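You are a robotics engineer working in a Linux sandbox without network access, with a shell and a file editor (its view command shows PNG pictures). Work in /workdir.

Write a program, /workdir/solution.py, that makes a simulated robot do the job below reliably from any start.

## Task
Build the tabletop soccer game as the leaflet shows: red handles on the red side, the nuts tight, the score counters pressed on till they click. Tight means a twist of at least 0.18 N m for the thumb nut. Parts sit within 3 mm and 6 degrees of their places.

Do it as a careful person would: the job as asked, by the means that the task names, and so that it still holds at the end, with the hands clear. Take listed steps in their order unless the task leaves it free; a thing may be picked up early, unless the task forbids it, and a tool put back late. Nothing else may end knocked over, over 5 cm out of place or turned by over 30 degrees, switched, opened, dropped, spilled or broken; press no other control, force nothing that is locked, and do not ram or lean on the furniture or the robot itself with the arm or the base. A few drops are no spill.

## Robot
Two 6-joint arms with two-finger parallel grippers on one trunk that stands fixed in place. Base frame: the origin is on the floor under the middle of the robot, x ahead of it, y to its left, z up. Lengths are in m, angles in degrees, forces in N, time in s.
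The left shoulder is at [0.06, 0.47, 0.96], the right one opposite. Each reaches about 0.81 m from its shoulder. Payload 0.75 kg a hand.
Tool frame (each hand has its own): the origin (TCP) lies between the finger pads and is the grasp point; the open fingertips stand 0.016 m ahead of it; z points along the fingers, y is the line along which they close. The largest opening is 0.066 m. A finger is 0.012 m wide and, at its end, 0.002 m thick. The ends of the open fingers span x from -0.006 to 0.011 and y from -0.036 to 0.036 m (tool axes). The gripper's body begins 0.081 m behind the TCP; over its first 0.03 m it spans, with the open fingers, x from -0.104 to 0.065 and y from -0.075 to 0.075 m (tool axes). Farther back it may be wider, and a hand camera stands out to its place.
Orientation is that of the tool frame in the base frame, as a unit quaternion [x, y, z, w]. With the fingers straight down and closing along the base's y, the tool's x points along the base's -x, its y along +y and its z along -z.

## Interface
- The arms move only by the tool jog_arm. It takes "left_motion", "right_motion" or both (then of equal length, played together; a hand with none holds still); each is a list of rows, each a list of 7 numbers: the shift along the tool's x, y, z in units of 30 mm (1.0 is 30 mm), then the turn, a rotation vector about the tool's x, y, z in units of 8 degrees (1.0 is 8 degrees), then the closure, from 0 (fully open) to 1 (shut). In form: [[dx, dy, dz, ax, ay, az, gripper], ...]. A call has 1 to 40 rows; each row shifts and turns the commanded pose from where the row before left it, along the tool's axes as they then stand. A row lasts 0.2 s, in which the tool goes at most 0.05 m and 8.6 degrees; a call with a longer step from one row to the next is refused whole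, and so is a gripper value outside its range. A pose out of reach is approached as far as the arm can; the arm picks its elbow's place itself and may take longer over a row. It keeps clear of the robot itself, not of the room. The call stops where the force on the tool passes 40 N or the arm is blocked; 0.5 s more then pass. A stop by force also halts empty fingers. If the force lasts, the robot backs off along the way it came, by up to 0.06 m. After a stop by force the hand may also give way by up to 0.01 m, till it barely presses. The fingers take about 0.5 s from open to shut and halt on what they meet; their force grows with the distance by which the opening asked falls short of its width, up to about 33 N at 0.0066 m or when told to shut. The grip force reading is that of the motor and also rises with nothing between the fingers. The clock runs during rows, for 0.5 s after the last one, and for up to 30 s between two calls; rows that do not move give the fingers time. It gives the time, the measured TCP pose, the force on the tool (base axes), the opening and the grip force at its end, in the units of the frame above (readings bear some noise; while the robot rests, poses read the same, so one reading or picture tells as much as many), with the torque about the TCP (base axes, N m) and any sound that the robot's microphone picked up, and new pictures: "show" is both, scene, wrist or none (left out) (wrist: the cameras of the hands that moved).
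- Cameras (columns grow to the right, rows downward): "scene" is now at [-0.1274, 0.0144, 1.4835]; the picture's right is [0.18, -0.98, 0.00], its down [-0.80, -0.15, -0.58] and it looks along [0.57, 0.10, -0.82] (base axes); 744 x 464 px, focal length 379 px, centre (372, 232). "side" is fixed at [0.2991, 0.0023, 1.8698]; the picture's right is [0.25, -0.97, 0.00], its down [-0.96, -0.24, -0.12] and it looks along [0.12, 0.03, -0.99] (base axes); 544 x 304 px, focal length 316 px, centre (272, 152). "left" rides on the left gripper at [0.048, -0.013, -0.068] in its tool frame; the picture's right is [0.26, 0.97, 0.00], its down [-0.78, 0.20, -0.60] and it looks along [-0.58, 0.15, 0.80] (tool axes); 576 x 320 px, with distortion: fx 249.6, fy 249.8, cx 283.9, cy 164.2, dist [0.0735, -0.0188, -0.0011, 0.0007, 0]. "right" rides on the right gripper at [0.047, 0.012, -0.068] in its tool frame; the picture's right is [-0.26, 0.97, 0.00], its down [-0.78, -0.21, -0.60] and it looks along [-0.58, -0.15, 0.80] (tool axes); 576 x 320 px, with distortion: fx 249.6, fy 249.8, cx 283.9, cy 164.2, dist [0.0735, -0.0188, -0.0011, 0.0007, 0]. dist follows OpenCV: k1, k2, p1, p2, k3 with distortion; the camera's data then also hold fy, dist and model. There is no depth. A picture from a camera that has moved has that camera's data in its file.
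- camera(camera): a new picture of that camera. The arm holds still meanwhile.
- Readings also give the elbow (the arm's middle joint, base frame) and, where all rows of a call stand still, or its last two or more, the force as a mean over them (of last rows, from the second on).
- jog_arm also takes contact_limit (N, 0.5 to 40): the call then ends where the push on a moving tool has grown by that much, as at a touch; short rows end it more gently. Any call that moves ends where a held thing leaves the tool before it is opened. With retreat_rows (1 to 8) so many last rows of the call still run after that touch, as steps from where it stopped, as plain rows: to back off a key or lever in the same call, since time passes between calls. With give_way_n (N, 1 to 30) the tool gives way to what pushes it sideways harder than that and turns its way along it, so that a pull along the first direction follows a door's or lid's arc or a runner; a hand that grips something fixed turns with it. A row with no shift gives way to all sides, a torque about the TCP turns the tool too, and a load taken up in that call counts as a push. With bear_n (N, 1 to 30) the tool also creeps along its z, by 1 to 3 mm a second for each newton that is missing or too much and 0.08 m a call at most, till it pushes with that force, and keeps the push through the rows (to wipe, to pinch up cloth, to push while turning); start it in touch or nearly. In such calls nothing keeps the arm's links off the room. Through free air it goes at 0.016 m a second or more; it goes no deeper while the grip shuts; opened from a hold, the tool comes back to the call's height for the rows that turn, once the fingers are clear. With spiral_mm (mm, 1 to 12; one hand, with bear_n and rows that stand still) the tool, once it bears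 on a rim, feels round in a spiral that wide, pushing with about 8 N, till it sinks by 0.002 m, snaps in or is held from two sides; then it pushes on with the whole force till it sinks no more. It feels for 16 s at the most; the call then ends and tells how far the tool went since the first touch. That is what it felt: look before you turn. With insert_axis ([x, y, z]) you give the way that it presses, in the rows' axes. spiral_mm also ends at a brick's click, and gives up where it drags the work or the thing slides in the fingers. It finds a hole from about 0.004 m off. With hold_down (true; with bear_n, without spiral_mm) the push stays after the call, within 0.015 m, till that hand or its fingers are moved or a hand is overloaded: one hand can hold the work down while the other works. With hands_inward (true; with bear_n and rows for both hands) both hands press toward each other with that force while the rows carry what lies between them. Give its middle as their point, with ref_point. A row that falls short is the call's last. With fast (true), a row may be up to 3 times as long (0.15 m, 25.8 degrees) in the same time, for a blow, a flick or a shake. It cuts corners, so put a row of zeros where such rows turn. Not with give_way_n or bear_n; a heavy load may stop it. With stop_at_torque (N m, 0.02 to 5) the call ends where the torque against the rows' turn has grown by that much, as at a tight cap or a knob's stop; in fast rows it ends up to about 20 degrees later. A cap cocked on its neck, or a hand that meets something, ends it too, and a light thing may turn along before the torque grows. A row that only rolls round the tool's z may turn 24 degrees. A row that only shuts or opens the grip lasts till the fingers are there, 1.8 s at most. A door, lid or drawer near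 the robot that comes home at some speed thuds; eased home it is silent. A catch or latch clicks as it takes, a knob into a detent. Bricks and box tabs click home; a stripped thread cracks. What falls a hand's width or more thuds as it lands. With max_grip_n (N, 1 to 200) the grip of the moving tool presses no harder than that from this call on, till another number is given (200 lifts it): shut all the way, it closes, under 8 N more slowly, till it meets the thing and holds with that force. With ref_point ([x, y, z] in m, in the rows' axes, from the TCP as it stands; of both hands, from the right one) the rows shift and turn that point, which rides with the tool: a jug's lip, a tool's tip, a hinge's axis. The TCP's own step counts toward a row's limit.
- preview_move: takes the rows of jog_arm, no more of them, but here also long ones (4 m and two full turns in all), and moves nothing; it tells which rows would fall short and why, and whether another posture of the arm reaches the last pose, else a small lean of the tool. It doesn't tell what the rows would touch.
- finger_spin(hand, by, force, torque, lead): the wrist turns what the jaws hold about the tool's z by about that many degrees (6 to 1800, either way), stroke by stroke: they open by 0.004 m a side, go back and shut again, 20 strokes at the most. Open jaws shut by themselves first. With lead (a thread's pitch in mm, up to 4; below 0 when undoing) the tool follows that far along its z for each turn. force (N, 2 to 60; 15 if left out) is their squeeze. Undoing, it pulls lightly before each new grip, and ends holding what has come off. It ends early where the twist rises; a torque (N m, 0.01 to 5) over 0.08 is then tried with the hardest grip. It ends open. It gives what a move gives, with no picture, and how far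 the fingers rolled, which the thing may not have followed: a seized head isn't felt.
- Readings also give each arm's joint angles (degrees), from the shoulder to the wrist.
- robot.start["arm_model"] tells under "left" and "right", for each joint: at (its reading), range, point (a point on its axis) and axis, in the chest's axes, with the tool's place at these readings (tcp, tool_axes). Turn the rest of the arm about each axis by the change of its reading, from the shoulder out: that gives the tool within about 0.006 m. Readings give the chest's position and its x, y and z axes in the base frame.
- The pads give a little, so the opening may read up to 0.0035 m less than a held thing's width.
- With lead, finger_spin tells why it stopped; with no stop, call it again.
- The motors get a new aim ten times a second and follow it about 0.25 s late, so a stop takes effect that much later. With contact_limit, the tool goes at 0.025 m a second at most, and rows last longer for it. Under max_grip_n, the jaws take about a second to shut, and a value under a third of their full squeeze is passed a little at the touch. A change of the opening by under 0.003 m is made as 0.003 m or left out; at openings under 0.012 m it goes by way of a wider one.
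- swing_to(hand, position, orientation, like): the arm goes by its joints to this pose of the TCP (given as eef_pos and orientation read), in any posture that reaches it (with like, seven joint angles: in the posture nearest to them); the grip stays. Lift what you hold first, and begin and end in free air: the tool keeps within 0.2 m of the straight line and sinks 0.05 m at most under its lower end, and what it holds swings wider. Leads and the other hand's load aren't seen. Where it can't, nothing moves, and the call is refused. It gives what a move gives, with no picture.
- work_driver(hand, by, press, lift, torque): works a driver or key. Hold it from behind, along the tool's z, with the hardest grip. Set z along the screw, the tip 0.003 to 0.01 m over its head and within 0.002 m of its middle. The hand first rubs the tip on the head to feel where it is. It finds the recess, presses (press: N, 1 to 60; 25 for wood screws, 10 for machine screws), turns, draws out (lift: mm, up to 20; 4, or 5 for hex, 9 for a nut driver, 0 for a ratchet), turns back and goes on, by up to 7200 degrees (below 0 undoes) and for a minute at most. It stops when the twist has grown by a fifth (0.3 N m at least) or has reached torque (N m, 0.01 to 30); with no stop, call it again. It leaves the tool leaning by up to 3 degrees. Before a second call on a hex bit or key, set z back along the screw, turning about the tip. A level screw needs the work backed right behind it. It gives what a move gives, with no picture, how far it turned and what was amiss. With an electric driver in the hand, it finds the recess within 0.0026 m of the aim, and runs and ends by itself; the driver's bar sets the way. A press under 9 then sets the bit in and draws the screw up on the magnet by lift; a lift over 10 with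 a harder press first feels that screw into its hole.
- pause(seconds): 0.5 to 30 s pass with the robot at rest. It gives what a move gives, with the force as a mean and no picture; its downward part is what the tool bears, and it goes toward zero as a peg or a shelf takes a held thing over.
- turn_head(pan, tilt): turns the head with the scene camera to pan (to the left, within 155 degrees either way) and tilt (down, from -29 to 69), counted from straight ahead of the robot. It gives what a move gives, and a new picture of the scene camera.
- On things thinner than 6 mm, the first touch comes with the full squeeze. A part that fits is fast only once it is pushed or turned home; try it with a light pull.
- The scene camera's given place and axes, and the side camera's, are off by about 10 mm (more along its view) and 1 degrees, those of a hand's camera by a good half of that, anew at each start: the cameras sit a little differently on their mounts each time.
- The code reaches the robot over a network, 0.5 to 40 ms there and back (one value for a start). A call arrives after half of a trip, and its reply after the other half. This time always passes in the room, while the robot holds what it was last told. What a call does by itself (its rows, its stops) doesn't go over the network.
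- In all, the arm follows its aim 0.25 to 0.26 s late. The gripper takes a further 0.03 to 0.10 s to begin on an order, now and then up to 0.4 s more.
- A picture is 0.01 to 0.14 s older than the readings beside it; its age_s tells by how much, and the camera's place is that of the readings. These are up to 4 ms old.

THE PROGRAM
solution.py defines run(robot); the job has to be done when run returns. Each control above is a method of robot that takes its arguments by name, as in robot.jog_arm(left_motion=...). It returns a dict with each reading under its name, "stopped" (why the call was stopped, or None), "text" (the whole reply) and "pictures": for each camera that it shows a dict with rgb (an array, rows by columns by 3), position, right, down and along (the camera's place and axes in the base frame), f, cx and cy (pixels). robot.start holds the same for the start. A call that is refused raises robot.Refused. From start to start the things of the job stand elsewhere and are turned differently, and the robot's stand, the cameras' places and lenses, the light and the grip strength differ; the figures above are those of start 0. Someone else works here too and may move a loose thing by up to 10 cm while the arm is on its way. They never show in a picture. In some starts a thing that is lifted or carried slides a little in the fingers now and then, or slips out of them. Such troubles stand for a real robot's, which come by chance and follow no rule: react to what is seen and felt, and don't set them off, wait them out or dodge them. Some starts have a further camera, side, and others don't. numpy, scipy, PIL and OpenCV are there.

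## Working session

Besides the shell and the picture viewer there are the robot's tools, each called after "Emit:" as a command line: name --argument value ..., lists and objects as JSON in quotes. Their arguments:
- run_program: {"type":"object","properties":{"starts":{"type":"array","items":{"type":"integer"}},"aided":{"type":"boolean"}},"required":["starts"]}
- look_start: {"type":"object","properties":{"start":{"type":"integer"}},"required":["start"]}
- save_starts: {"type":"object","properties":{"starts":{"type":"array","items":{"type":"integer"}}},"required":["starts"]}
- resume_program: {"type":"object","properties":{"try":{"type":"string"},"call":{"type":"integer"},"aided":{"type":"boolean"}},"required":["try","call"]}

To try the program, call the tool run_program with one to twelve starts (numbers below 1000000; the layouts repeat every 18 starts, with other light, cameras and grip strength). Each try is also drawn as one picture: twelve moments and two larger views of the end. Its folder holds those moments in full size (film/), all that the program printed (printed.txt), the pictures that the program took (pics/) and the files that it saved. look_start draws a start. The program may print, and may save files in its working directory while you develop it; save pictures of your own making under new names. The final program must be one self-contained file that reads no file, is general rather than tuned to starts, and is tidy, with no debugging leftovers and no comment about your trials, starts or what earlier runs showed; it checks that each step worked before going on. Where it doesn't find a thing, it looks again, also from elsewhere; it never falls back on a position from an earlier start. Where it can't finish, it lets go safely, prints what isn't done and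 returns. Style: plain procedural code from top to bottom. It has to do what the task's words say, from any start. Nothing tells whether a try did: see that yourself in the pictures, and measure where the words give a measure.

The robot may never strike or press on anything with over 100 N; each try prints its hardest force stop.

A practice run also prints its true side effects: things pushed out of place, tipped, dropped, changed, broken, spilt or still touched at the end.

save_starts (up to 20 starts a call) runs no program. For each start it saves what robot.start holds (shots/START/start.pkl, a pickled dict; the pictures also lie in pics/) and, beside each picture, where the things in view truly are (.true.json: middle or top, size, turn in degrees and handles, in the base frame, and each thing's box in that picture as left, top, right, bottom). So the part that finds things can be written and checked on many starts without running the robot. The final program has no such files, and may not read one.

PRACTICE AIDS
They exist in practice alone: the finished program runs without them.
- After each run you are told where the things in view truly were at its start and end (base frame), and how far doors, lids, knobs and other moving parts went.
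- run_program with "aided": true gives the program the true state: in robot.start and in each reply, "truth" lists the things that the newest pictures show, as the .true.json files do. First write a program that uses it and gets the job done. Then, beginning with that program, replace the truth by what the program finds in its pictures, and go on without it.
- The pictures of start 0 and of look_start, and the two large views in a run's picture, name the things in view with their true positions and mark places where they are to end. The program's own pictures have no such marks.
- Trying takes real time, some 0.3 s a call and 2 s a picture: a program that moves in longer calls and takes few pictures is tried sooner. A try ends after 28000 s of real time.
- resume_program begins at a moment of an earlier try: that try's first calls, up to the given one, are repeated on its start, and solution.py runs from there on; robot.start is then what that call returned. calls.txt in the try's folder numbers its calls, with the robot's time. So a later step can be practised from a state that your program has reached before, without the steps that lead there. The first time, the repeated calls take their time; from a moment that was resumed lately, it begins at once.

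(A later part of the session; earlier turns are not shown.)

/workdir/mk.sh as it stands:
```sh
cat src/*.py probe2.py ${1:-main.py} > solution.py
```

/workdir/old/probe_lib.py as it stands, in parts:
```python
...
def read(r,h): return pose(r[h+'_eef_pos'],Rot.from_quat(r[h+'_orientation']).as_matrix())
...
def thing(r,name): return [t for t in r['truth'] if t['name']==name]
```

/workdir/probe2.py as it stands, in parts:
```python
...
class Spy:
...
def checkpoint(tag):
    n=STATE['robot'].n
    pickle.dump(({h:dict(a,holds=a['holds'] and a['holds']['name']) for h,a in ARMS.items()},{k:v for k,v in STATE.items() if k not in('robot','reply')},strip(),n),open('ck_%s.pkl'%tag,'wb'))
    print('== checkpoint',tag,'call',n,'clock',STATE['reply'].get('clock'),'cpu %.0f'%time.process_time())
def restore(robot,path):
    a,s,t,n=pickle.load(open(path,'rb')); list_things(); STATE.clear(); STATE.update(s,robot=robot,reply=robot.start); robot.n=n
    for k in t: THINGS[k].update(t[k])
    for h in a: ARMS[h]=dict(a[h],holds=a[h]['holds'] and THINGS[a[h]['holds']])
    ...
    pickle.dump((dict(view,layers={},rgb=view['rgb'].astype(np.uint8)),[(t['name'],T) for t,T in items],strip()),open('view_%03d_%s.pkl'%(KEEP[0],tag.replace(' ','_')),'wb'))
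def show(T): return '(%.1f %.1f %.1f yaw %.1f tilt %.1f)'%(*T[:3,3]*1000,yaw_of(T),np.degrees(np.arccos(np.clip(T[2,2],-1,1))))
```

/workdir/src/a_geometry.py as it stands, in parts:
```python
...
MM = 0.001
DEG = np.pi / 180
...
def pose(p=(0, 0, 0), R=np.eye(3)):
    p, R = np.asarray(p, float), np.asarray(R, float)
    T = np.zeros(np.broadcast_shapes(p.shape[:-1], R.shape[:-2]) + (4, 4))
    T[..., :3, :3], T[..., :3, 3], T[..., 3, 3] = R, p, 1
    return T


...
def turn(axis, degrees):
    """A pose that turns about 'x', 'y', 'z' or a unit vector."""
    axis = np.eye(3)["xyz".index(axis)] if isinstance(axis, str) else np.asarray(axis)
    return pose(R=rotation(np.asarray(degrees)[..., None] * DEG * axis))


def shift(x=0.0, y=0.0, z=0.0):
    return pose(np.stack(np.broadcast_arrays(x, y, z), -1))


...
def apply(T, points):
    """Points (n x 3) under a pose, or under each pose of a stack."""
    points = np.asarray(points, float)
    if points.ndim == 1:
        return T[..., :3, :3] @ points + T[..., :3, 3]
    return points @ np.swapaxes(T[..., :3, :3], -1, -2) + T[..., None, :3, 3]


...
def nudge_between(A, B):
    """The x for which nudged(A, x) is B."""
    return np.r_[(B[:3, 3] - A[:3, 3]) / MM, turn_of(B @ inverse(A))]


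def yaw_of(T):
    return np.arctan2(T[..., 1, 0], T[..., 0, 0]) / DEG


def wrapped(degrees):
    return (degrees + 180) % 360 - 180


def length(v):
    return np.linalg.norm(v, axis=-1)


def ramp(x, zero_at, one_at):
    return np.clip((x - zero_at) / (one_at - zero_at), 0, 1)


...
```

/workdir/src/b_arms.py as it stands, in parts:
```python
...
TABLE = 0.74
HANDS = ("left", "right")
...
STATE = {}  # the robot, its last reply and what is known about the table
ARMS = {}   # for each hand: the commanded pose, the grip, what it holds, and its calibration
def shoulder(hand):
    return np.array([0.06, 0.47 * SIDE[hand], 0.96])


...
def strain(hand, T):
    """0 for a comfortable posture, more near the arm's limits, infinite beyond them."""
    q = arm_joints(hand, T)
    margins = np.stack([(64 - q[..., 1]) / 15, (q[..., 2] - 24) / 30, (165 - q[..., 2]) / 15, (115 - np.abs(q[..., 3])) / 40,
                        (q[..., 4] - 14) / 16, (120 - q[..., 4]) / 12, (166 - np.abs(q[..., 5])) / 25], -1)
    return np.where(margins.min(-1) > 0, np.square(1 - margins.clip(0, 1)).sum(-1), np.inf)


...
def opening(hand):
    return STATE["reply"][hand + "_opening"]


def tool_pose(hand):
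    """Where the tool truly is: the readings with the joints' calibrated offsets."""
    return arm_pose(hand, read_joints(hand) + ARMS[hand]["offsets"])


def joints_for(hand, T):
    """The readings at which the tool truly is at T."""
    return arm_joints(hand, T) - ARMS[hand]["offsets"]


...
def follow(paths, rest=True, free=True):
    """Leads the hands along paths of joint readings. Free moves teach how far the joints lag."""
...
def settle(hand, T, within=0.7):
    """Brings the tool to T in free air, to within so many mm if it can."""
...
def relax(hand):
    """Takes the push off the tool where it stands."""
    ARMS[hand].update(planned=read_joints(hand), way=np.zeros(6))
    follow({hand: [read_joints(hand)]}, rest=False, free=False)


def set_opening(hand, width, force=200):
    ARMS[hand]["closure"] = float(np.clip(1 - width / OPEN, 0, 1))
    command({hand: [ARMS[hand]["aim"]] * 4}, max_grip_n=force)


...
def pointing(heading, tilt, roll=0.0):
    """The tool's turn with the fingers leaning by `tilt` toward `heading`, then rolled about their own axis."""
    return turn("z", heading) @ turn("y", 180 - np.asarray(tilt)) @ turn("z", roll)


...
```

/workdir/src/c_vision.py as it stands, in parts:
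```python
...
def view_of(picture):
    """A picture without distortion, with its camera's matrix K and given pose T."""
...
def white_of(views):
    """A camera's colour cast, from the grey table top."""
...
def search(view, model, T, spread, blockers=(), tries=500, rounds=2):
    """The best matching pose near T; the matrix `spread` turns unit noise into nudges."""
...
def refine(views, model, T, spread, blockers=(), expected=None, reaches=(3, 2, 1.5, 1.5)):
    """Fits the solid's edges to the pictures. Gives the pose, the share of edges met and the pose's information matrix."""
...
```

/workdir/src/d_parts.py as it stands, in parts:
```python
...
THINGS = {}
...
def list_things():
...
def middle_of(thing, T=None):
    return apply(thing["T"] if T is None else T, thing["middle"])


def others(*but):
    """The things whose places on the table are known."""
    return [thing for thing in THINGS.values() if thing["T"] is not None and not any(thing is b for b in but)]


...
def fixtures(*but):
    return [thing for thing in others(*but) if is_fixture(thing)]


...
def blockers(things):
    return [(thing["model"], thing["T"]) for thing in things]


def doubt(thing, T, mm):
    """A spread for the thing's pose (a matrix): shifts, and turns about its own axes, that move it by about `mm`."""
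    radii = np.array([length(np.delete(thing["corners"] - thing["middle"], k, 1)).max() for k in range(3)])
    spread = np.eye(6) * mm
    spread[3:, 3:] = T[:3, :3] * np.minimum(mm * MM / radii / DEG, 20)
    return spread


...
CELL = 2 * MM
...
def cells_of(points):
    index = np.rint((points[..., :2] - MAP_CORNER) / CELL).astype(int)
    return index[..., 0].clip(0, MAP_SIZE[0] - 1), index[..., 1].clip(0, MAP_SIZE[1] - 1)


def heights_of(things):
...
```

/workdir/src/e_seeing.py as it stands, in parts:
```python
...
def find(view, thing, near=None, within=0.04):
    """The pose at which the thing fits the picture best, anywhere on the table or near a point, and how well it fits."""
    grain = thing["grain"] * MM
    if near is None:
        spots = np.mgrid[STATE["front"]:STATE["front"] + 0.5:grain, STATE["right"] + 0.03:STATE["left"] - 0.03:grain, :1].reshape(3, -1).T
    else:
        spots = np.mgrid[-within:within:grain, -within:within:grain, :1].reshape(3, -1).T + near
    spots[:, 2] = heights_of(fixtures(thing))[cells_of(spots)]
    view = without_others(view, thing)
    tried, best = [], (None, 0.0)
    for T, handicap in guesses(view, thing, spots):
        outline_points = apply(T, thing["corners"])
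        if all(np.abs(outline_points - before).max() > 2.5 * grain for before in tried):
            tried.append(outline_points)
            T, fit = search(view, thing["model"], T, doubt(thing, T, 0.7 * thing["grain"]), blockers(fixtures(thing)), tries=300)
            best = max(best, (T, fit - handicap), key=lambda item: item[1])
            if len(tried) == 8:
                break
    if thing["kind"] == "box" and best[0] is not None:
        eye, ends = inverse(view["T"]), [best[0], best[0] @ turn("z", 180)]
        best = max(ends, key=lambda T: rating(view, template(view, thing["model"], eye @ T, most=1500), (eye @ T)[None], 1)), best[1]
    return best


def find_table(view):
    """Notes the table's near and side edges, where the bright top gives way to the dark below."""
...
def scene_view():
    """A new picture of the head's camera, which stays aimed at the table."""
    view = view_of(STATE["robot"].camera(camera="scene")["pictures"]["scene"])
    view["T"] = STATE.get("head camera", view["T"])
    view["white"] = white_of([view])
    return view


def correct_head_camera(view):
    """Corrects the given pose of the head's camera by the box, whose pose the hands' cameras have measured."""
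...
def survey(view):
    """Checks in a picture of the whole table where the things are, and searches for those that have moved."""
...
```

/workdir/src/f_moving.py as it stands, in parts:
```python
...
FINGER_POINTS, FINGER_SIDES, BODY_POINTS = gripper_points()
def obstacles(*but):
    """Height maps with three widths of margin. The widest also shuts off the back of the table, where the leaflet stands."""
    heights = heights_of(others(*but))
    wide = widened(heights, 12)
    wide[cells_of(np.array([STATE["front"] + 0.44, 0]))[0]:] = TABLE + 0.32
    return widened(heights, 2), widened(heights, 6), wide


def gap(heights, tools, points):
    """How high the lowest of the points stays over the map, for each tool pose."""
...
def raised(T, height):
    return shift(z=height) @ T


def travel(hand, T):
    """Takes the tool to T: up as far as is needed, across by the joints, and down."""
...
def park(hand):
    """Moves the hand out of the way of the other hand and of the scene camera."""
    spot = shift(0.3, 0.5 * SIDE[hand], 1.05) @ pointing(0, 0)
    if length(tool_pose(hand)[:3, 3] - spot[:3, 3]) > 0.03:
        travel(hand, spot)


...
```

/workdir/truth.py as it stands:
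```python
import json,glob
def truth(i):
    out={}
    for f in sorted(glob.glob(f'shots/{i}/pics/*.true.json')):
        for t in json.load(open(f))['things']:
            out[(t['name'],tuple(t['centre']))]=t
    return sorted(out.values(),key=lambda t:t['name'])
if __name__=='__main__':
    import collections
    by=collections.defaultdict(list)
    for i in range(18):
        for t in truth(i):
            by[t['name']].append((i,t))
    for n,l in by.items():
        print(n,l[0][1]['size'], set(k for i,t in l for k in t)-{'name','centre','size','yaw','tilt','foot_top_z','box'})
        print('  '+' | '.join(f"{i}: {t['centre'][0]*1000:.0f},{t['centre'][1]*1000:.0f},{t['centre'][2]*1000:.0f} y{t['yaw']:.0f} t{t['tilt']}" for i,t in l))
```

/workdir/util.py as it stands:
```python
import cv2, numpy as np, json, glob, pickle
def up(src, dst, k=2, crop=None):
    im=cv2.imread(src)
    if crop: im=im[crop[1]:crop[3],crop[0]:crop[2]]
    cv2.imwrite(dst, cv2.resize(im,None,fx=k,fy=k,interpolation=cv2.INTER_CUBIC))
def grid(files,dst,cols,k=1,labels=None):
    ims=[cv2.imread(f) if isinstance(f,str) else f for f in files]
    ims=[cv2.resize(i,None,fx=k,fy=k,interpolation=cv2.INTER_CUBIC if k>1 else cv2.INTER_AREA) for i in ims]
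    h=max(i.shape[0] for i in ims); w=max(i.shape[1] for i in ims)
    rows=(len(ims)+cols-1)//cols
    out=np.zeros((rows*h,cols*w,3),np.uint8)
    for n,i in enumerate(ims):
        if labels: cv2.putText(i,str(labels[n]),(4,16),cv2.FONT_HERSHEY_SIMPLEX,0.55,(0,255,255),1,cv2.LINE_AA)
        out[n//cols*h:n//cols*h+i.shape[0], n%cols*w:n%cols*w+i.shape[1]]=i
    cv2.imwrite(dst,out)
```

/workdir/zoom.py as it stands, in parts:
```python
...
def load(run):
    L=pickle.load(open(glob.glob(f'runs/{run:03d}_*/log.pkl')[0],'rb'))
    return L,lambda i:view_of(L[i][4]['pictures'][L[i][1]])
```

```bash
cd /workdir && rm -f v/*.png && cat >> src/f_moving.py <<'EOF'
EOF
cat > src/g_box.py <<'EOF'


# ---------------------------------------------------------------- bringing the box within reach

STUDS = np.array([[x, y, 78] for x in (-125, 125) for y in (-80.8, 80.8)]) * MM
BOX_RIM = np.array([[x, y, 0] for x in np.linspace(-167, 167, 23) for y in np.linspace(-87, 87, 13) if abs(x) == 167 or abs(y) == 87]) * MM


def stud_reach(boxes):
    """For each pose of the box, how far its farthest stud is from the nearer shoulder."""
    studs = apply(boxes, STUDS)[..., :2]
    return np.minimum(*[length(studs - shoulder(hand)[:2]) for hand in HANDS]).max(-1)


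def box_ways():
    """Ways (stacks of poses) to places where the box lies across the robot's front, clear of other things; the best first."""
    box = THINGS["box"]
    room = cv2.distanceTransform((heights_of(others(box)) < TABLE + MM).astype(np.uint8), cv2.DIST_L2, 5) * CELL

    def crowding(poses, overhang):
        rim = apply(poses, BOX_RIM)
        edges = np.minimum(rim[..., 0] - STATE["front"] + overhang, STATE["front"] + 0.42 - rim[..., 0])
        return np.square(ramp(np.minimum(room[cells_of(rim)], edges + 0.02), 0.02, 0)).max(-1)

    start = np.r_[box["T"][:2, 3], yaw_of(box["T"])]
    ends = np.array([[x, y, start[2] + wrapped(across + skew - start[2])] for x in STATE["front"] + np.arange(0.08, 0.25, 0.005)
                     for y in np.arange(-0.05, 0.25, 0.01) for across in (-90, 90) for skew in (-16, -8, 0, 8, 16)])
    poses = shift(ends[:, 0], ends[:, 1], TABLE) @ turn("z", ends[:, 2])
    cost = 8 * crowding(poses, 0) + 40 * np.maximum(stud_reach(poses) - 0.54, 0) + 2 * np.abs(ends[:, 1]) + np.abs(ends[:, 2] - start[2]) / 200
    cost += 2 * length(ends[:, :2] - start[:2]) + 2 * np.abs(np.cos(ends[:, 2] * DEG))
    u = np.linspace(0, 1, 31)[:, None]
    bends = np.mgrid[-0.06:0.061:0.015, -0.06:0.061:0.015, :1].reshape(3, -1).T
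    ways = []
    for k in np.argsort(cost)[:24]:
        shares = np.stack([np.c_[u ** p, u ** q, u ** r] for p, q, r in ((1, 1, 1), (2, 1, 1), (3, 3, 1), (1, 3, 1), (1, 1, 2))])
        tracks = (start + shares * (ends[k] - start))[:, None] + np.sin(np.pi * u) * bends[:, None]
        tracks = tracks.reshape(-1, len(u), 3)
        poses = shift(tracks[..., 0], tracks[..., 1], TABLE) @ turn("z", tracks[..., 2])
        effort = 20 * crowding(poses, 0.03).mean(1) + length(np.diff(tracks[..., :2], axis=1)).sum(1) + stud_reach(poses).mean(1)
        ways.append((cost[k] + effort.min(), poses[effort.argmin()]))
    return sorted(ways, key=lambda way: way[0])


def stud_holds(way):
    """For each hand the tool's poses along the way, holding a stud of its own, and how awkward that is."""
    box, studs, options = THINGS["box"], apply(way, STUDS), {}
    wide = obstacles(box)[2]
    for hand in HANDS:
        outward = studs - shoulder(hand)
        heading = np.arctan2(outward[..., 1], outward[..., 0]) / DEG
        tools = pose(studs) @ pointing(heading, np.arange(0, 46, 5.0)[:, None, None]) @ shift(-2.5 * MM, 0, -11 * MM)
        cost = strain(hand, tools).max(1) + np.linspace(0, 0.5, len(tools))[:, None]
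        cost += 5 * ramp(gap(wide, tools.reshape(-1, 4, 4), BODY_POINTS), 0.015, 0).reshape(tools.shape[:3]).max(1)
        options[hand] = [(cost[:, k].min(), tools[cost[:, k].argmin(), :, k]) for k in range(4)]
    pairs = [(options["left"][a][0] + options["right"][b][0], dict(left=options["left"][a][1], right=options["right"][b][1]))
             for a in range(4) for b in range(4)
             if length(STUDS[a] - STUDS[b]) > 0.2 and (studs[:, a, 1] - studs[:, b, 1]).min() > 0.08]
    return min(pairs, key=lambda pair: pair[0], default=(np.inf, None))


def drag_box():
    """Takes the box by two studs and slides it to where both hands can work on it from above."""
    options = [(cost, way, *stud_holds(way)) for cost, way in box_ways()]
    _, way, awkward, holds = min(options, key=lambda option: option[0] + 0.3 * option[2])
    if not np.isfinite(awkward):
        raise RuntimeError("the box is out of reach")
    for hand in HANDS:
        set_opening(hand, 0.03)
        travel(hand, raised(holds[hand][0], 0.03))
        settle(hand, holds[hand][0], 1.5)
    for hand in HANDS:
        set_opening(hand, 0, 20)
    if min(opening(hand) for hand in HANDS) > 0.002:
        steps = np.linspace(0, len(way) - 1, 2 * len(way) - 1)
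        paths = {hand: joints_for(hand, holds[hand]) for hand in HANDS}
        follow({hand: np.array([np.interp(steps, np.arange(len(way)), q) for q in path.T]).T for hand, path in paths.items()}, free=False)
        THINGS["box"]["T"] = way[-1]
    for hand in HANDS:
        relax(hand)
    for hand in HANDS:
        set_opening(hand, 0.03)
    for hand in HANDS:
        park(hand)
EOF
cat > t_box.py <<'EOF'
from dev import *
exec(open('probe2.py').read())
import truth as TR
class R: start={}
def world(i):
    """THINGS from a survey (cached)"""
    f='cache/w%d.pkl'%i
    list_things(); STATE.clear()
    for h in HANDS: ARMS[h]=dict(offsets=np.zeros(6),holds=None)
    if not os.path.exists(f):
        L=pickle.load(open(glob.glob('runs/01[01]_start%d/log.pkl'%i)[0],'rb'))
        print(type(L),len(L)); return L
EOF
cat t_survey.py
```

```text
from dev import *
from truth import truth
NAME={'box':'soccer game box','board':'soccer parts board','rack':'rod rack'}
def tname(t): return NAME.get(t['name']) or {'rail':'top rail','nut':'thumb nut'}.get(t['kind']) or t['name'].replace('counter','score counter')
ims=[]
for i in map(int,sys.argv[1:]):
    L=pickle.load(open(glob.glob(f'runs/01[01]_start{i}/log.pkl')[0],'rb')); r=L[0][4]; v=view_of(r['pictures']['scene']); v['white']=white_of([v])
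    TR=truth(i)+r['truth']
    list_things(); find_table(v); t0=time.time(); out=[]
    for t in THINGS.values():
        t1=time.time(); T,s=find(v,t)
        if T is None: out.append(t['name']+' NONE'); continue
        if t['name']=='box':
            b=[x for x in TR if x['name']==tname(t)][0]; B=shift(*b['centre'][:2],TABLE)@turn('z',b['yaw'])
            T0=v['T']; e=nudge_between(B,T); t['T']=T=B; correct_head_camera(v); met=0; find_table(v); out.append(str(e[[0,1,5]].round())+str(nudge_between(T0,v['T']).round(1))+'%.2f'%met)
        if s>.35: t['T']=T
        c=[np.array(x['centre']) for x in TR if x['name']==tname(t)]
        d=min(length((middle_of(t,T)-x)[:2]) for x in c)*1000 if c else -1
        out.append('%s %.2f/%.0f%s'%(''.join(w[:3] if k==0 else w[0] for k,w in enumerate(t['name'].split())),s,d,'!!' if d>15 else ''))
    print(i,'front %.3f %.2f %.2f'%(STATE['front'],STATE['right'],STATE['left']),'%.0fs'%(time.time()-t0),' '.join(out),flush=True)
    c=project(v,apply(inverse(v['T']),[.48,.08,.77]))
    ims.append(draw(v,blockers(others()),3,flip=False,crop=(c[0]-240,c[1]-90,c[0]+240,c[1]+90)))
grid(ims[:4],'v/a%s.png'%sys.argv[1],1)
```

```bash
cd /workdir && mkdir -p cache && python3 - <<'EOF'
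import re
s=open('src/e_seeing.py').read()
s=s.replace("""            T, fit = search(view, thing["model"], T, doubt(thing, T, 0.7 * thing["grain"]), blockers(fixtures(thing)), tries=300)
""","""            spread = doubt(thing, T, 0.7 * thing["grain"])
            spread[2] *= min(1, 0.2 / (view["T"][2, 3] - TABLE))
            T, fit = search(view, thing["model"], T, spread, blockers(fixtures(thing)), tries=300)
""")
open('src/e_seeing.py','w').write(s)
EOF
cat > mkcache.py <<'EOF'
from dev import *
from truth import truth
NAME={'box':'soccer game box','board':'soccer parts board','rack':'rod rack'}
def tname(t): return NAME.get(t['name']) or {'rail':'top rail','nut':'thumb nut'}.get(t['kind']) or t['name'].replace('counter','score counter')
for i in map(int,sys.argv[1:]):
    L=pickle.load(open(glob.glob(f'runs/01[01]_start{i}/log.pkl')[0],'rb')); r=L[0][4]; v=view_of(r['pictures']['scene']); v['white']=white_of([v])
    TR=truth(i)+r['truth']; STATE.clear()
    list_things(); find_table(v)
    b=[x for x in TR if x['name']=='soccer game box'][0]; THINGS['box']['T']=shift(*b['centre'][:2],TABLE)@turn('z',b['yaw'])
    correct_head_camera(v); find_table(v); survey(v); out=[]
    for t in THINGS.values():
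        c=[np.array(x['centre']) for x in TR if x['name']==tname(t)]
        if t['T'] is None: out.append(t['name']+' NONE'); continue
        d=min(length((middle_of(t)-x)[:2]) for x in c)*1000 if c else -1
        out.append('%s %.0f%s'%(''.join(w[:3] if k==0 else w[0] for k,w in enumerate(t['name'].split())),d,'!!' if d>15 else ''))
    print(i,'%.3f'%STATE['front'],' '.join(out),flush=True)
    pickle.dump((dict(STATE),{n:t['T'] for n,t in THINGS.items()}),open('cache/w%d.pkl'%i,'wb'))
EOF
cat >> dev.py <<'EOF'
def world(i):
    s,t=pickle.load(open('/workdir/cache/w%d.pkl'%i,'rb')); list_things(); STATE.clear(); STATE.update(s)
    for n in t: THINGS[n]['T']=t[n]
    a=pickle.load(open('/workdir/runs/012_start0/ck_cal.pkl','rb'))[0]
    for h in HANDS: ARMS[h]=a[h]
def topview(k=1):
    H=heights_of(others()); im=cv2.applyColorMap((ramp(H,TABLE,TABLE+.09)**.6*255).astype(np.uint8),cv2.COLORMAP_VIRIDIS)
    im[cells_of(np.array([STATE['front'],0]))[0]]=255
    return im
def topfinish(im): return im[40:330,130:770][::-1,::-1].copy()
def toppoly(im,pts,c): i,j=cells_of(pts); cv2.polylines(im,[np.c_[j,i].astype(np.int32)],True,c,1)
EOF
(python3 mkcache.py 0 1 2 3 4 5 6 7 8 > /tmp/a.txt & python3 mkcache.py 9 10 11 12 13 14 15 16 17 > /tmp/b.txt; wait); cat /tmp/a.txt /tmp/b.txt
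cat > t_box.py <<'EOF'
from dev import *
ims=[]
for i in range(18):
    world(i); t0=time.time()
    options = [(cost, way, *stud_holds(way)) for cost, way in box_ways()]
    c, way, awkward, holds = min(options, key=lambda option: option[0] + 0.3 * option[2])
    print(i,'%.1f %.1f'%(c,awkward),way[-1][:2,3]*1000,'%.0f->%.0f'%(yaw_of(way[0]),yaw_of(way[-1])),'reach %.3f'%stud_reach(way[-1]),holds and [round(np.degrees(np.arccos(-h[0,2,2]))) for h in holds.values()],'%.1fs'%(time.time()-t0))
    im=topview()
    for T in way[::5]: toppoly(im,apply(T,np.array([[-167,-87,0],[167,-87,0],[167,87,0],[-167,87,0]])*MM),(0,0,255) if T is not way[-1] else (255,255,255))
    toppoly(im,apply(way[-1],np.array([[-167,-87,0],[167,-87,0],[167,87,0],[-167,87,0]])*MM),(255,255,255))
    im=topfinish(im); cv2.putText(im,str(i),(5,20),0,.7,(255,255,255),2); ims.append(im)
grid(ims,'v/box.png',3)
EOF
python3 t_box.py
```

```text
0 0.334 box 0 boa 3 rac 2 redg 6 blug 6 redsr 2 blusr 4 redkr 1 blukr 5 rai1 13 rai2 13 redc 2 bluc 4 nut1 1 nut2 1 nut3 1 nut4 112!!
1 0.282 box 0 boa 1 rac 2 redg 42!! blug 2 redsr 2 blusr 3 redkr 4 blukr 3 rai1 10 rai2 5 redc 4 bluc 4 nut1 3 nut2 2 nut3 2 nut4 3
2 0.286 box 0 boa -1 rac 6 redg 37!! blug 1 redsr 4 blusr 7 redkr 6 blukr 9 rai1 8 rail 2 NONE redc 3 bluc 8 nut1 2 nut2 3 nut3 4 nut4 1
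3 0.286 box 0 boa 2 rac 2 redg 1 blug 2 redsr 1 blusr 5 redkr 2 blukr 6 rai1 7 rai2 11 redc 5 bluc 3 nut1 4 nut2 2 nut3 2 nut4 207!!
4 0.284 box 0 boa 2 rac 2 redg 5 blug 5 redsr 4 blusr 5 redkr 2 blukr 5 rai1 10 rai2 9 redc 444!! bluc 2 nut1 2 nut2 7 nut3 2 nut4 2
5 0.248 box 0 boa 3 rac 1 redg 2 blug 2 redsr 2 blusr 1 redkr 1 blukr 1 rai1 19!! rai2 5 redc 1 bluc 2 nut1 3 nut2 1 nut3 2 nut4 3
6 0.286 box 0 boa 1 rac 3 redg 2 blug 3 redsr 6 blusr 2 redkr 6 blukr 5 rai1 4 rai2 7 redc 5 bluc 7 nut1 2 nut2 5 nut3 5 nut 4 NONE
7 0.246 box 0 boa 2 rac 2 redg 2 blug 6 redsr 8 blusr 5 redkr 7 blukr 4 rai1 10 rai2 11 redc 3 bluc 2 nut1 3 nut2 1 nut3 2 nut4 2
8 0.282 box 0 boa 5 rac 4 redg 5 blug 4 redsr 7 blusr 5 redkr 5 blukr 5 rai1 14 rai2 12 redc 4 bluc 5 nut1 4 nut2 4 nut3 4 nut4 5
9 0.332 box 0 boa 2 rac 3 redg 4 blug 3 redsr 8 blusr 3 redkr 5 blukr 1 rai1 7 rai2 7 redc 3 bluc 3 nut1 2 nut2 2 nut3 3 nut4 2
10 0.332 box 0 boa 1 rac 1 redg 4 blug 29!! redsr 2 blusr 8 redkr 1 blukr 3 rai1 5 rai2 7 redc 0 bluc 5 nut1 4 nut2 4 nut3 4 nut4 79!!
11 0.294 box 0 boa 8 rac 3 redg 3 blug 4 redsr 2 blusr 3 redkr 3 blukr 3 rai1 16!! rai2 14 redc 8 bluc 7 nut1 5 nut2 10 nut3 10 nut4 9
12 0.284 box 0 boa -1 rac 3 redg 1 blug 3 redsr 3 blusr 1 redkr 4 blukr 49!! rai1 10 rai2 6 redc 6 bluc 2 nut1 1 nut2 2 nut3 2 nut4 2
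13 0.334 box 0 boa 5 rac 6 redg 3 blug 4 redsr 1 blusr 8 redkr 2 blukr 7 rai1 2 rai2 4 redc 3 bluc 6 nut1 6 nut2 2 nut3 5 nut4 8
14 0.248 box 0 boa 2 rac 1 redg 12 blug 2 redsr 5 blusr 2 redkr 3 blukr 4 rai1 10 rai2 7 redc 1 bluc 4 nut1 1 nut2 2 nut3 4 nut4 6
15 0.284 box 0 boa 2 rac 2 redg 5 blug 2 redsr 1 blusr 3 redkr 5 blukr 3 rai1 11 rai2 6 redc 5 bluc 3 nut1 4 nut2 4 nut3 7 nut4 6
16 0.236 box 0 boa 0 rac 1 redg 4 blug 3 redsr 3 blusr 2 redkr 3 blukr 2 rai1 9 rai2 9 redc 4 bluc 1 nut1 1 nut2 2 nut3 2 nut4 5
17 0.332 box 0 boa -1 rac 1 redg 21!! blug 3 redsr 10 blusr 3 redkr 6 blukr 6 rai1 15 rai2 13 redc 5 bluc 4 nut1 6 nut2 6 nut3 2 nut4 151!!
0 8.6 2.1 [544.  80.] 1->74 reach 0.666 [30, 30] 2.9s
1 3.0 0.0 [362.  40.] -90->-90 reach 0.543 [0, 0] 3.0s
2 3.4 0.2 [396.  80.] -169->-98 reach 0.575 [5, 10] 2.3s
3 2.1 1.2 [396.  40.] -4->82 reach 0.547 [25, 0] 2.1s
4 1.3 0.0 [369.  30.] -86->-90 reach 0.541 [0, 0] 2.1s
5 2.5 0.1 [333. 150.] -85->-90 reach 0.569 [0, 5] 2.2s
6 1.8 0.3 [371. 210.] -85->-90 reach 0.549 [0, 20] 2.7s/workdir/t_box.py:7: RuntimeWarning: invalid value encountered in arccos
  print(i,'%.1f %.1f'%(c,awkward),way[-1][:2,3]*1000,'%.0f->%.0f'%(yaw_of(way[0]),yaw_of(way[-1])),'reach %.3f'%stud_reach(way[-1]),holds and [round(np.degrees(np.arccos(-h[0,2,2]))) for h in holds.values()],'%.1fs'%(time.time()-t0))
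Traceback (most recent call last):
  File "/workdir/t_box.py", line 7, in <module>
    print(i,'%.1f %.1f'%(c,awkward),way[-1][:2,3]*1000,'%.0f->%.0f'%(yaw_of(way[0]),yaw_of(way[-1])),'reach %.3f'%stud_reach(way[-1]),holds and [round(np.degrees(np.arccos(-h[0,2,2]))) for h in holds.values()],'%.1fs'%(time.time()-t0))
                                                                                                                                                 ~~~~~^^^^^^^^^^^^^^^^^^^^^^^^^^^^^^^^^^
ValueError: cannot convert float NaN to integer
```

```bash
cd /workdir && sed -i 's/np.arccos(-h\[0,2,2\])/np.arccos(min(1,-h[0,2,2]))/; s/world(i); t0=time.time()/world(i); t0=time.time()\n    if i in (0,3,10,17): THINGS["nut 4"]["T"]=None\n    if i==4: THINGS["red counter"]["T"]=None/' t_box.py && python3 t_box.py
```

```text
0 5.3 inf [479.  80.] 1->74 reach 0.616 [0, 20] 2.3s
1 3.0 0.0 [362.  40.] -90->-90 reach 0.543 [0, 0] 2.2s
2 3.4 0.2 [396.  80.] -169->-98 reach 0.575 [5, 10] 2.3s
3 2.1 1.2 [396.  40.] -4->82 reach 0.547 [25, 0] 2.3s
4 1.3 0.0 [369.  30.] -86->-90 reach 0.541 [0, 0] 2.4s
5 2.5 0.1 [333. 150.] -85->-90 reach 0.569 [0, 5] 2.6s
6 1.8 0.3 [371. 210.] -85->-90 reach 0.549 [0, 20] 2.7s
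7 1.9 0.1 [331. 170.] -94->-90 reach 0.552 [0, 5] 2.3s
8 1.3 0.2 [377.  20.] 154->90 reach 0.540 [0, 15] 2.5s
9 5.3 0.2 [417. 120.] -96->-90 reach 0.639 [0, 15] 2.2s
10 2.3 0.0 [417.  20.] -99->-90 reach 0.570 [0, 0] 2.1s
11 4.5 0.6 [379.  50.] -176->-90 reach 0.562 [20, 5] 2.4s
12 2.1 0.2 [369.  40.] 9->90 reach 0.548 [15, 0] 2.0s
13 4.1 0.3 [419.  70.] -145->-90 reach 0.605 [5, 15] 2.3s
14 2.4 0.0 [333.  90.] -90->-90 reach 0.561 [0, 0] 2.2s
15 3.1 0.5 [369.  30.] -168->-90 reach 0.541 [20, 0] 2.0s
16 1.4 0.1 [346.  50.] 173->-90 reach 0.539 [10, 0] 2.3s
17 4.8 0.1 [462.  90.] -91->-106 reach 0.610 [0, 10] 2.0s
```

View /workdir/v/box.png

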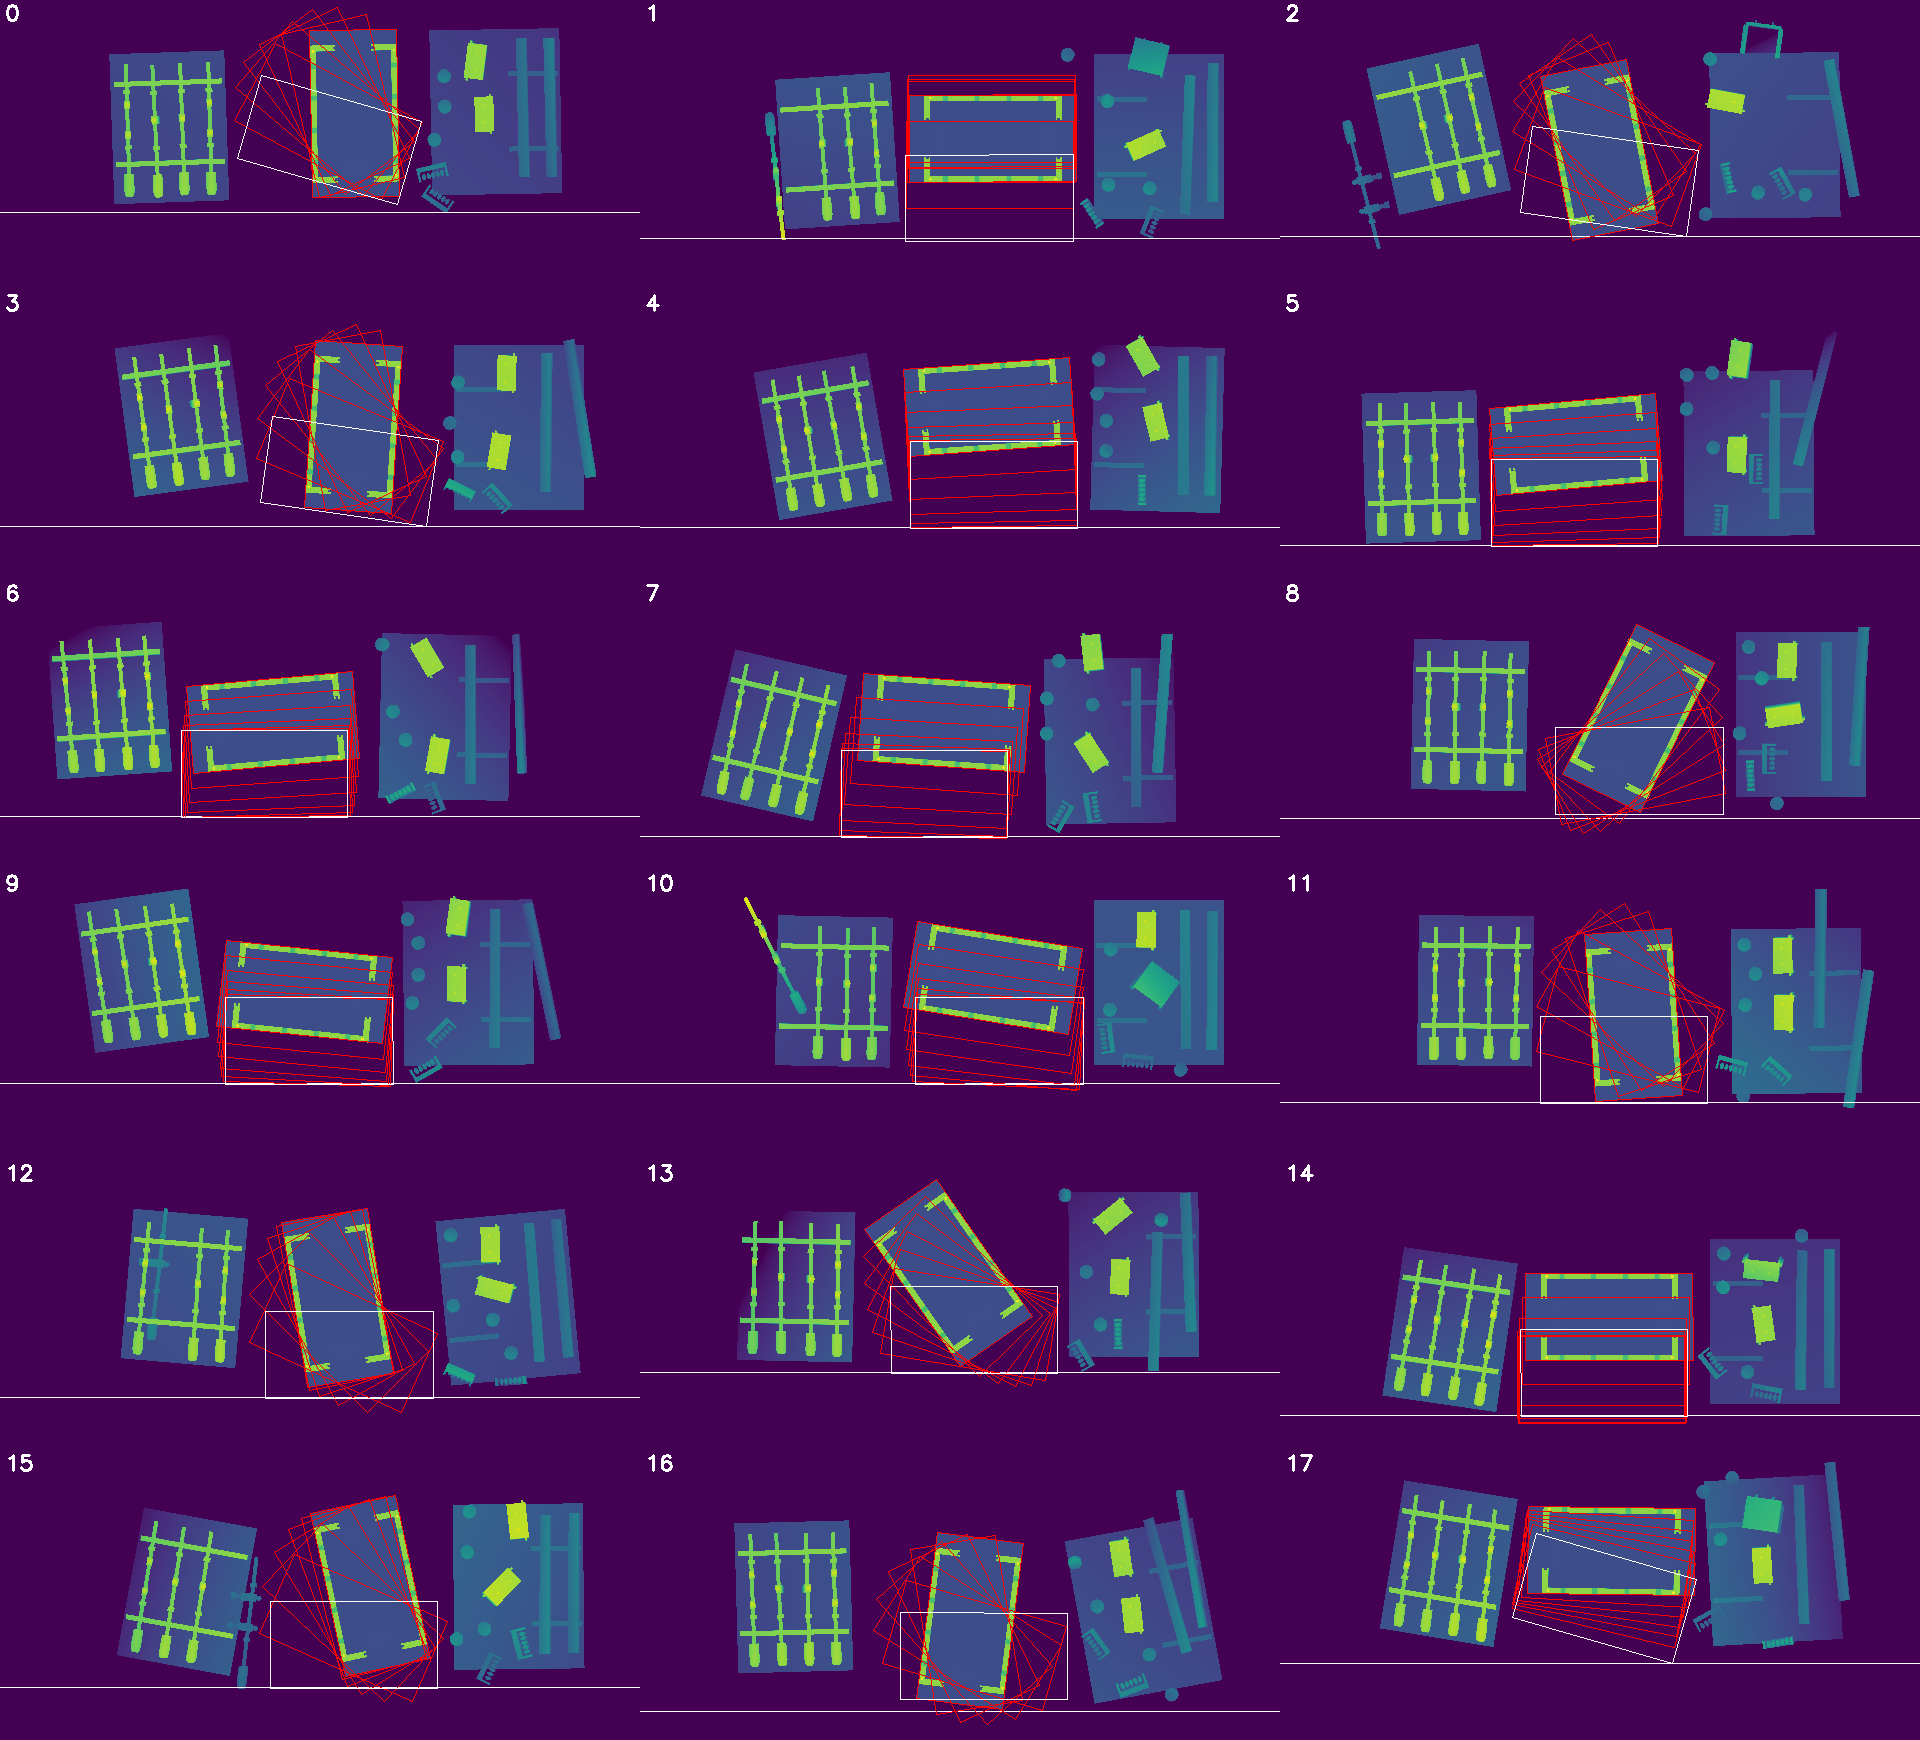

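```bash
cd /workdir && python3 - <<'EOF'
s=open('src/g_box.py').read()
a=s.index('def stud_holds(way):'); 
s=s[:a]+'''def stud_holds(way):
    """Each hand's tool poses, holding a stud of its own, as far along the way as the arms can go, and how awkward that is."""
    studs, wide, tools, costs = apply(way, STUDS), obstacles(THINGS["box"])[2], {}, {}
    for hand in HANDS:
        outward = studs - shoulder(hand)
        heading = np.arctan2(outward[..., 1], outward[..., 0]) / DEG
        tools[hand] = pose(studs) @ pointing(heading, np.arange(0, 46, 5.0)[:, None, None]) @ shift(-2.5 * MM, 0, -11 * MM)
        cost = strain(hand, tools[hand]) + np.linspace(0, 0.5, 10)[:, None, None]
        cost += 5 * ramp(gap(wide, tools[hand].reshape(-1, 4, 4), BODY_POINTS), 0.015, 0).reshape(cost.shape)
        costs[hand] = np.maximum.accumulate(cost, 1)
    apart = np.minimum.accumulate(studs[:, :, None, 1] - studs[:, None, :, 1]) > 0.08
    total = costs["left"].min(0)[:, :, None] + costs["right"].min(0)[:, None, :] + np.linspace(15, 0, len(way))[:, None, None]
    total = np.where(apart, total + 2 * (length(STUDS[:, None] - STUDS) < 0.2), np.inf)
    last, *chosen = np.unravel_index(total.argmin(), total.shape)
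    return total.min(), {hand: tools[hand][costs[hand][:, last, k].argmin(), :last + 1, k] for hand, k in zip(HANDS, chosen)}


def drag_box(way, holds):
    """Takes the box by two studs and slides it along the way."""
    for hand in HANDS:
        set_opening(hand, 0.03)
        travel(hand, raised(holds[hand][0], 0.03))
        settle(hand, holds[hand][0], 1.5)
    for hand in HANDS:
        set_opening(hand, 0, 20)
    if min(opening(hand) for hand in HANDS) > 0.002:
        count = len(holds["left"])
        steps = np.linspace(0, count - 1, 2 * count - 1)
        follow({hand: np.transpose([np.interp(steps, range(count), q) for q in joints_for(hand, holds[hand]).T]) for hand in HANDS}, free=False)
        THINGS["box"]["T"] = way[count - 1]
    for hand in HANDS:
        relax(hand)
    for hand in HANDS:
        set_opening(hand, 0.03)
    for hand in HANDS:
        park(hand)


def plan_drag():
    options = [(cost, way, *stud_holds(way)) for cost, way in box_ways()]
    _, way, _, holds = min(options, key=lambda option: option[0] + 0.3 * option[2])
    return way, holds
'''
open('src/g_box.py','w').write(s)
EOF
cat > m_box.py <<'EOF'
def which(robot):
    return int(os.getcwd().split('start')[-1].split('_')[0].split('/')[0])
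def run(robot):
    robot=Spy(robot); print(os.getcwd())
    restore(robot,'/workdir/runs/012_start0/ck_cal.pkl')
    THINGS['nut 4']['T']=None
    for k in range(2):
        way,holds=plan_drag(); print(show(way[0]),show(way[-1]),len(holds['left']))
        if k and length(way[-1][:2,3]-way[0][:2,3])<.015 and abs(wrapped(yaw_of(way[0])-yaw_of(way[-1])))<9: break
        _f=follow
        def f(paths,**k):
            _f(paths,**k)
            if len(paths)==2:
                for h in HANDS: print(h,nudge_between(tool_pose(h),holds[h][-1]),STATE['reply'][h+'_ft_force'],opening(h))
        globals()['follow']=f
        drag_box(way,holds); globals()['follow']=_f
        v=scene_view(); box=THINGS['box']; sp=doubt(box,box['T'],6)
        T,s=search(v,box['model'],box['T'],sp); T,met,_=refine([v],box['model'],T,sp); print('want',show(box['T']),'seen',show(T),s,met)
        box['T']=shift(*T[:2,3],TABLE)@turn('z',yaw_of(T))
    checkpoint('box')
EOF
sh mk.sh m_box.py; cat runs/012_start0/calls.txt | tail -3
```

```text
37 117.4 s jog_arm
38 118.1 s jog_arm
39 125.3 s jog_arm
```

Emit:
resume_program --try "012_start0" --call 39

```text
start 0: the program crashed; ended at 159 s after 9 calls; force stops 0; side effects: mg box is still touched; picture: runs/013_start0/film.png
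truly, at the start (base frame, m): soccer game box middle [0.532, 0.03, 0.784], turned 1.0 degrees; red keeper rod middle [0.502, 0.374, 0.787], turned -88.0 degrees; blue striker rod middle [0.499, 0.48, 0.787], turned -88.0 degrees; red striker rod middle [0.503, 0.318, 0.787], turned -88.0 degrees; blue keeper rod middle [0.501, 0.425, 0.787], turned -88.0 degrees; red goal middle [0.631, -0.212, 0.783], turned 84.0 degrees; top rail middle [0.532, -0.301, 0.762], turned 1.0 degrees; blue goal middle [0.525, -0.227, 0.783], turned -89.0 degrees; top rail middle [0.533, -0.355, 0.762], turned 1.0 degrees; red score counter middle [0.359, -0.136, 0.753], turned -179.0 degrees; thumb nut middle [0.704, -0.211, 0.751], turned -79.0 degrees; thumb nut middle [0.605, -0.149, 0.755], turned -89.0 degrees; blue score counter middle [0.411, -0.125, 0.756], turned 127.0 degrees; thumb nut middle [0.545, -0.15, 0.755], turned -89.0 degrees; thumb nut middle [0.478, -0.13, 0.755], turned 53.0 degrees; soccer parts board middle [0.532, -0.253, 0.748], turned -89.0 degrees
truly, at the end (base frame, m): soccer game box middle [0.559, 0.048, 0.784], turned 24.0 degrees; red keeper rod middle [0.502, 0.374, 0.787], turned -88.0 degrees; blue striker rod middle [0.499, 0.48, 0.787], turned -88.0 degrees; red striker rod middle [0.503, 0.318, 0.787], turned -88.0 degrees; blue keeper rod middle [0.501, 0.425, 0.787], turned -88.0 degrees; red goal middle [0.631, -0.212, 0.783], turned 84.0 degrees; top rail middle [0.532, -0.301, 0.762], turned 1.0 degrees; blue goal middle [0.525, -0.227, 0.783], turned -89.0 degrees; top rail middle [0.533, -0.355, 0.762], turned 1.0 degrees; red score counter middle [0.359, -0.136, 0.753], turned -179.0 degrees; thumb nut middle [0.704, -0.211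, 0.751], turned -79.0 degrees; thumb nut middle [0.605, -0.149, 0.755], turned -89.0 degrees; blue score counter middle [0.411, -0.125, 0.756], turned 127.0 degrees; thumb nut middle [0.545, -0.15, 0.755], turned -89.0 degrees; thumb nut middle [0.478, -0.13, 0.755], turned 53.0 degrees; soccer parts board middle [0.532, -0.253, 0.748], turned -89.0 degrees
/workdir/runs/013_start0
(535.7 27.6 740.0 yaw 0.3 tilt 0.0) (483.0 80.0 740.0 yaw 74.0 tilt 0.0) 25
   [48 jog_arm] stopped in row 38 (right hand): the held thing left the tool; the commanded pose is now the measured one ['stopped in row 38 (right hand): the held thing left the tool; the commanded pose is now the measured one']
Traceback (most recent call last):
  File "solution.py", line 1253, in run
    drag_box(way,holds); globals()['follow']=_f
    ~~~~~~~~^^^^^^^^^^^
  File "solution.py", line 1194, in drag_box
    follow({hand: np.transpose([np.interp(steps, range(count), q) for q in joints_for(hand, holds[hand]).T]) for hand in HANDS}, free=False)
    ~~~~~~^^^^^^^^^^^^^^^^^^^^^^^^^^^^^^^^^^^^^^^^^^^^^^^^^^^^^^^^^^^^^^^^^^^^^^^^^^^^^^^^^^^^^^^^^^^^^^^^^^^^^^^^^^^^^^^^^^^^^^^^^^^^^^^^^^
  File "solution.py", line 1249, in f
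    _f(paths,**k)
    ~~^^^^^^^^^^^
  File "solution.py", line 273, in follow
    command({hand: commands_for(hand, path, rest) for hand, path in paths.items()})
    ~~~~~~~^^^^^^^^^^^^^^^^^^^^^^^^^^^^^^^^^^^^^^^^^^^^^^^^^^^^^^^^^^^^^^^^^^^^^^^^
  File "solution.py", line 264, in command
    raise RuntimeError("the arm was stopped: %s" % (reply["stopped"] or "a row fell short"))
RuntimeError: the arm was stopped: stopped in row 38 (right hand): the held thing left the tool; the commanded pose is now the measured one
```

```bash
cd /workdir && ls runs/013_start0 runs/013_start0/film runs/013_start0/pics | head -50; cat runs/013_start0/calls.txt | tail -10; python3 -c "
import cv2; im=cv2.imread('runs/013_start0/film.png'); print(im.shape)"
```

```text
runs/013_start0:
calls.txt
film
film.png
printed.txt
solution.py

runs/013_start0/film:
00_0s.png
01_12s.png
02_25s.png
03_31s.png
04_45s.png
05_57s.png
06_83s.png
07_97s.png
08_113s.png
09_125s.png
10_144s.png
11_159s.png
39 125.3 s jog_arm
40 129.8 s jog_arm
41 135.1 s jog_arm
42 137.0 s jog_arm
43 138.8 s jog_arm
44 144.3 s jog_arm
45 146.3 s jog_arm
46 148.4 s jog_arm
47 150.7 s jog_arm
48 158.9 s jog_arm
(1000, 1280, 3)ls: cannot access 'runs/013_start0/pics': No such file or directory
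```

```bash
cd /workdir && python3 -c "
import cv2; im=cv2.imread('runs/013_start0/film.png'); cv2.imwrite('v/f.png',im[480:])
print(cv2.imread('runs/013_start0/film/11_159s.png').shape)"
```

```text
(400, 640, 3)
```

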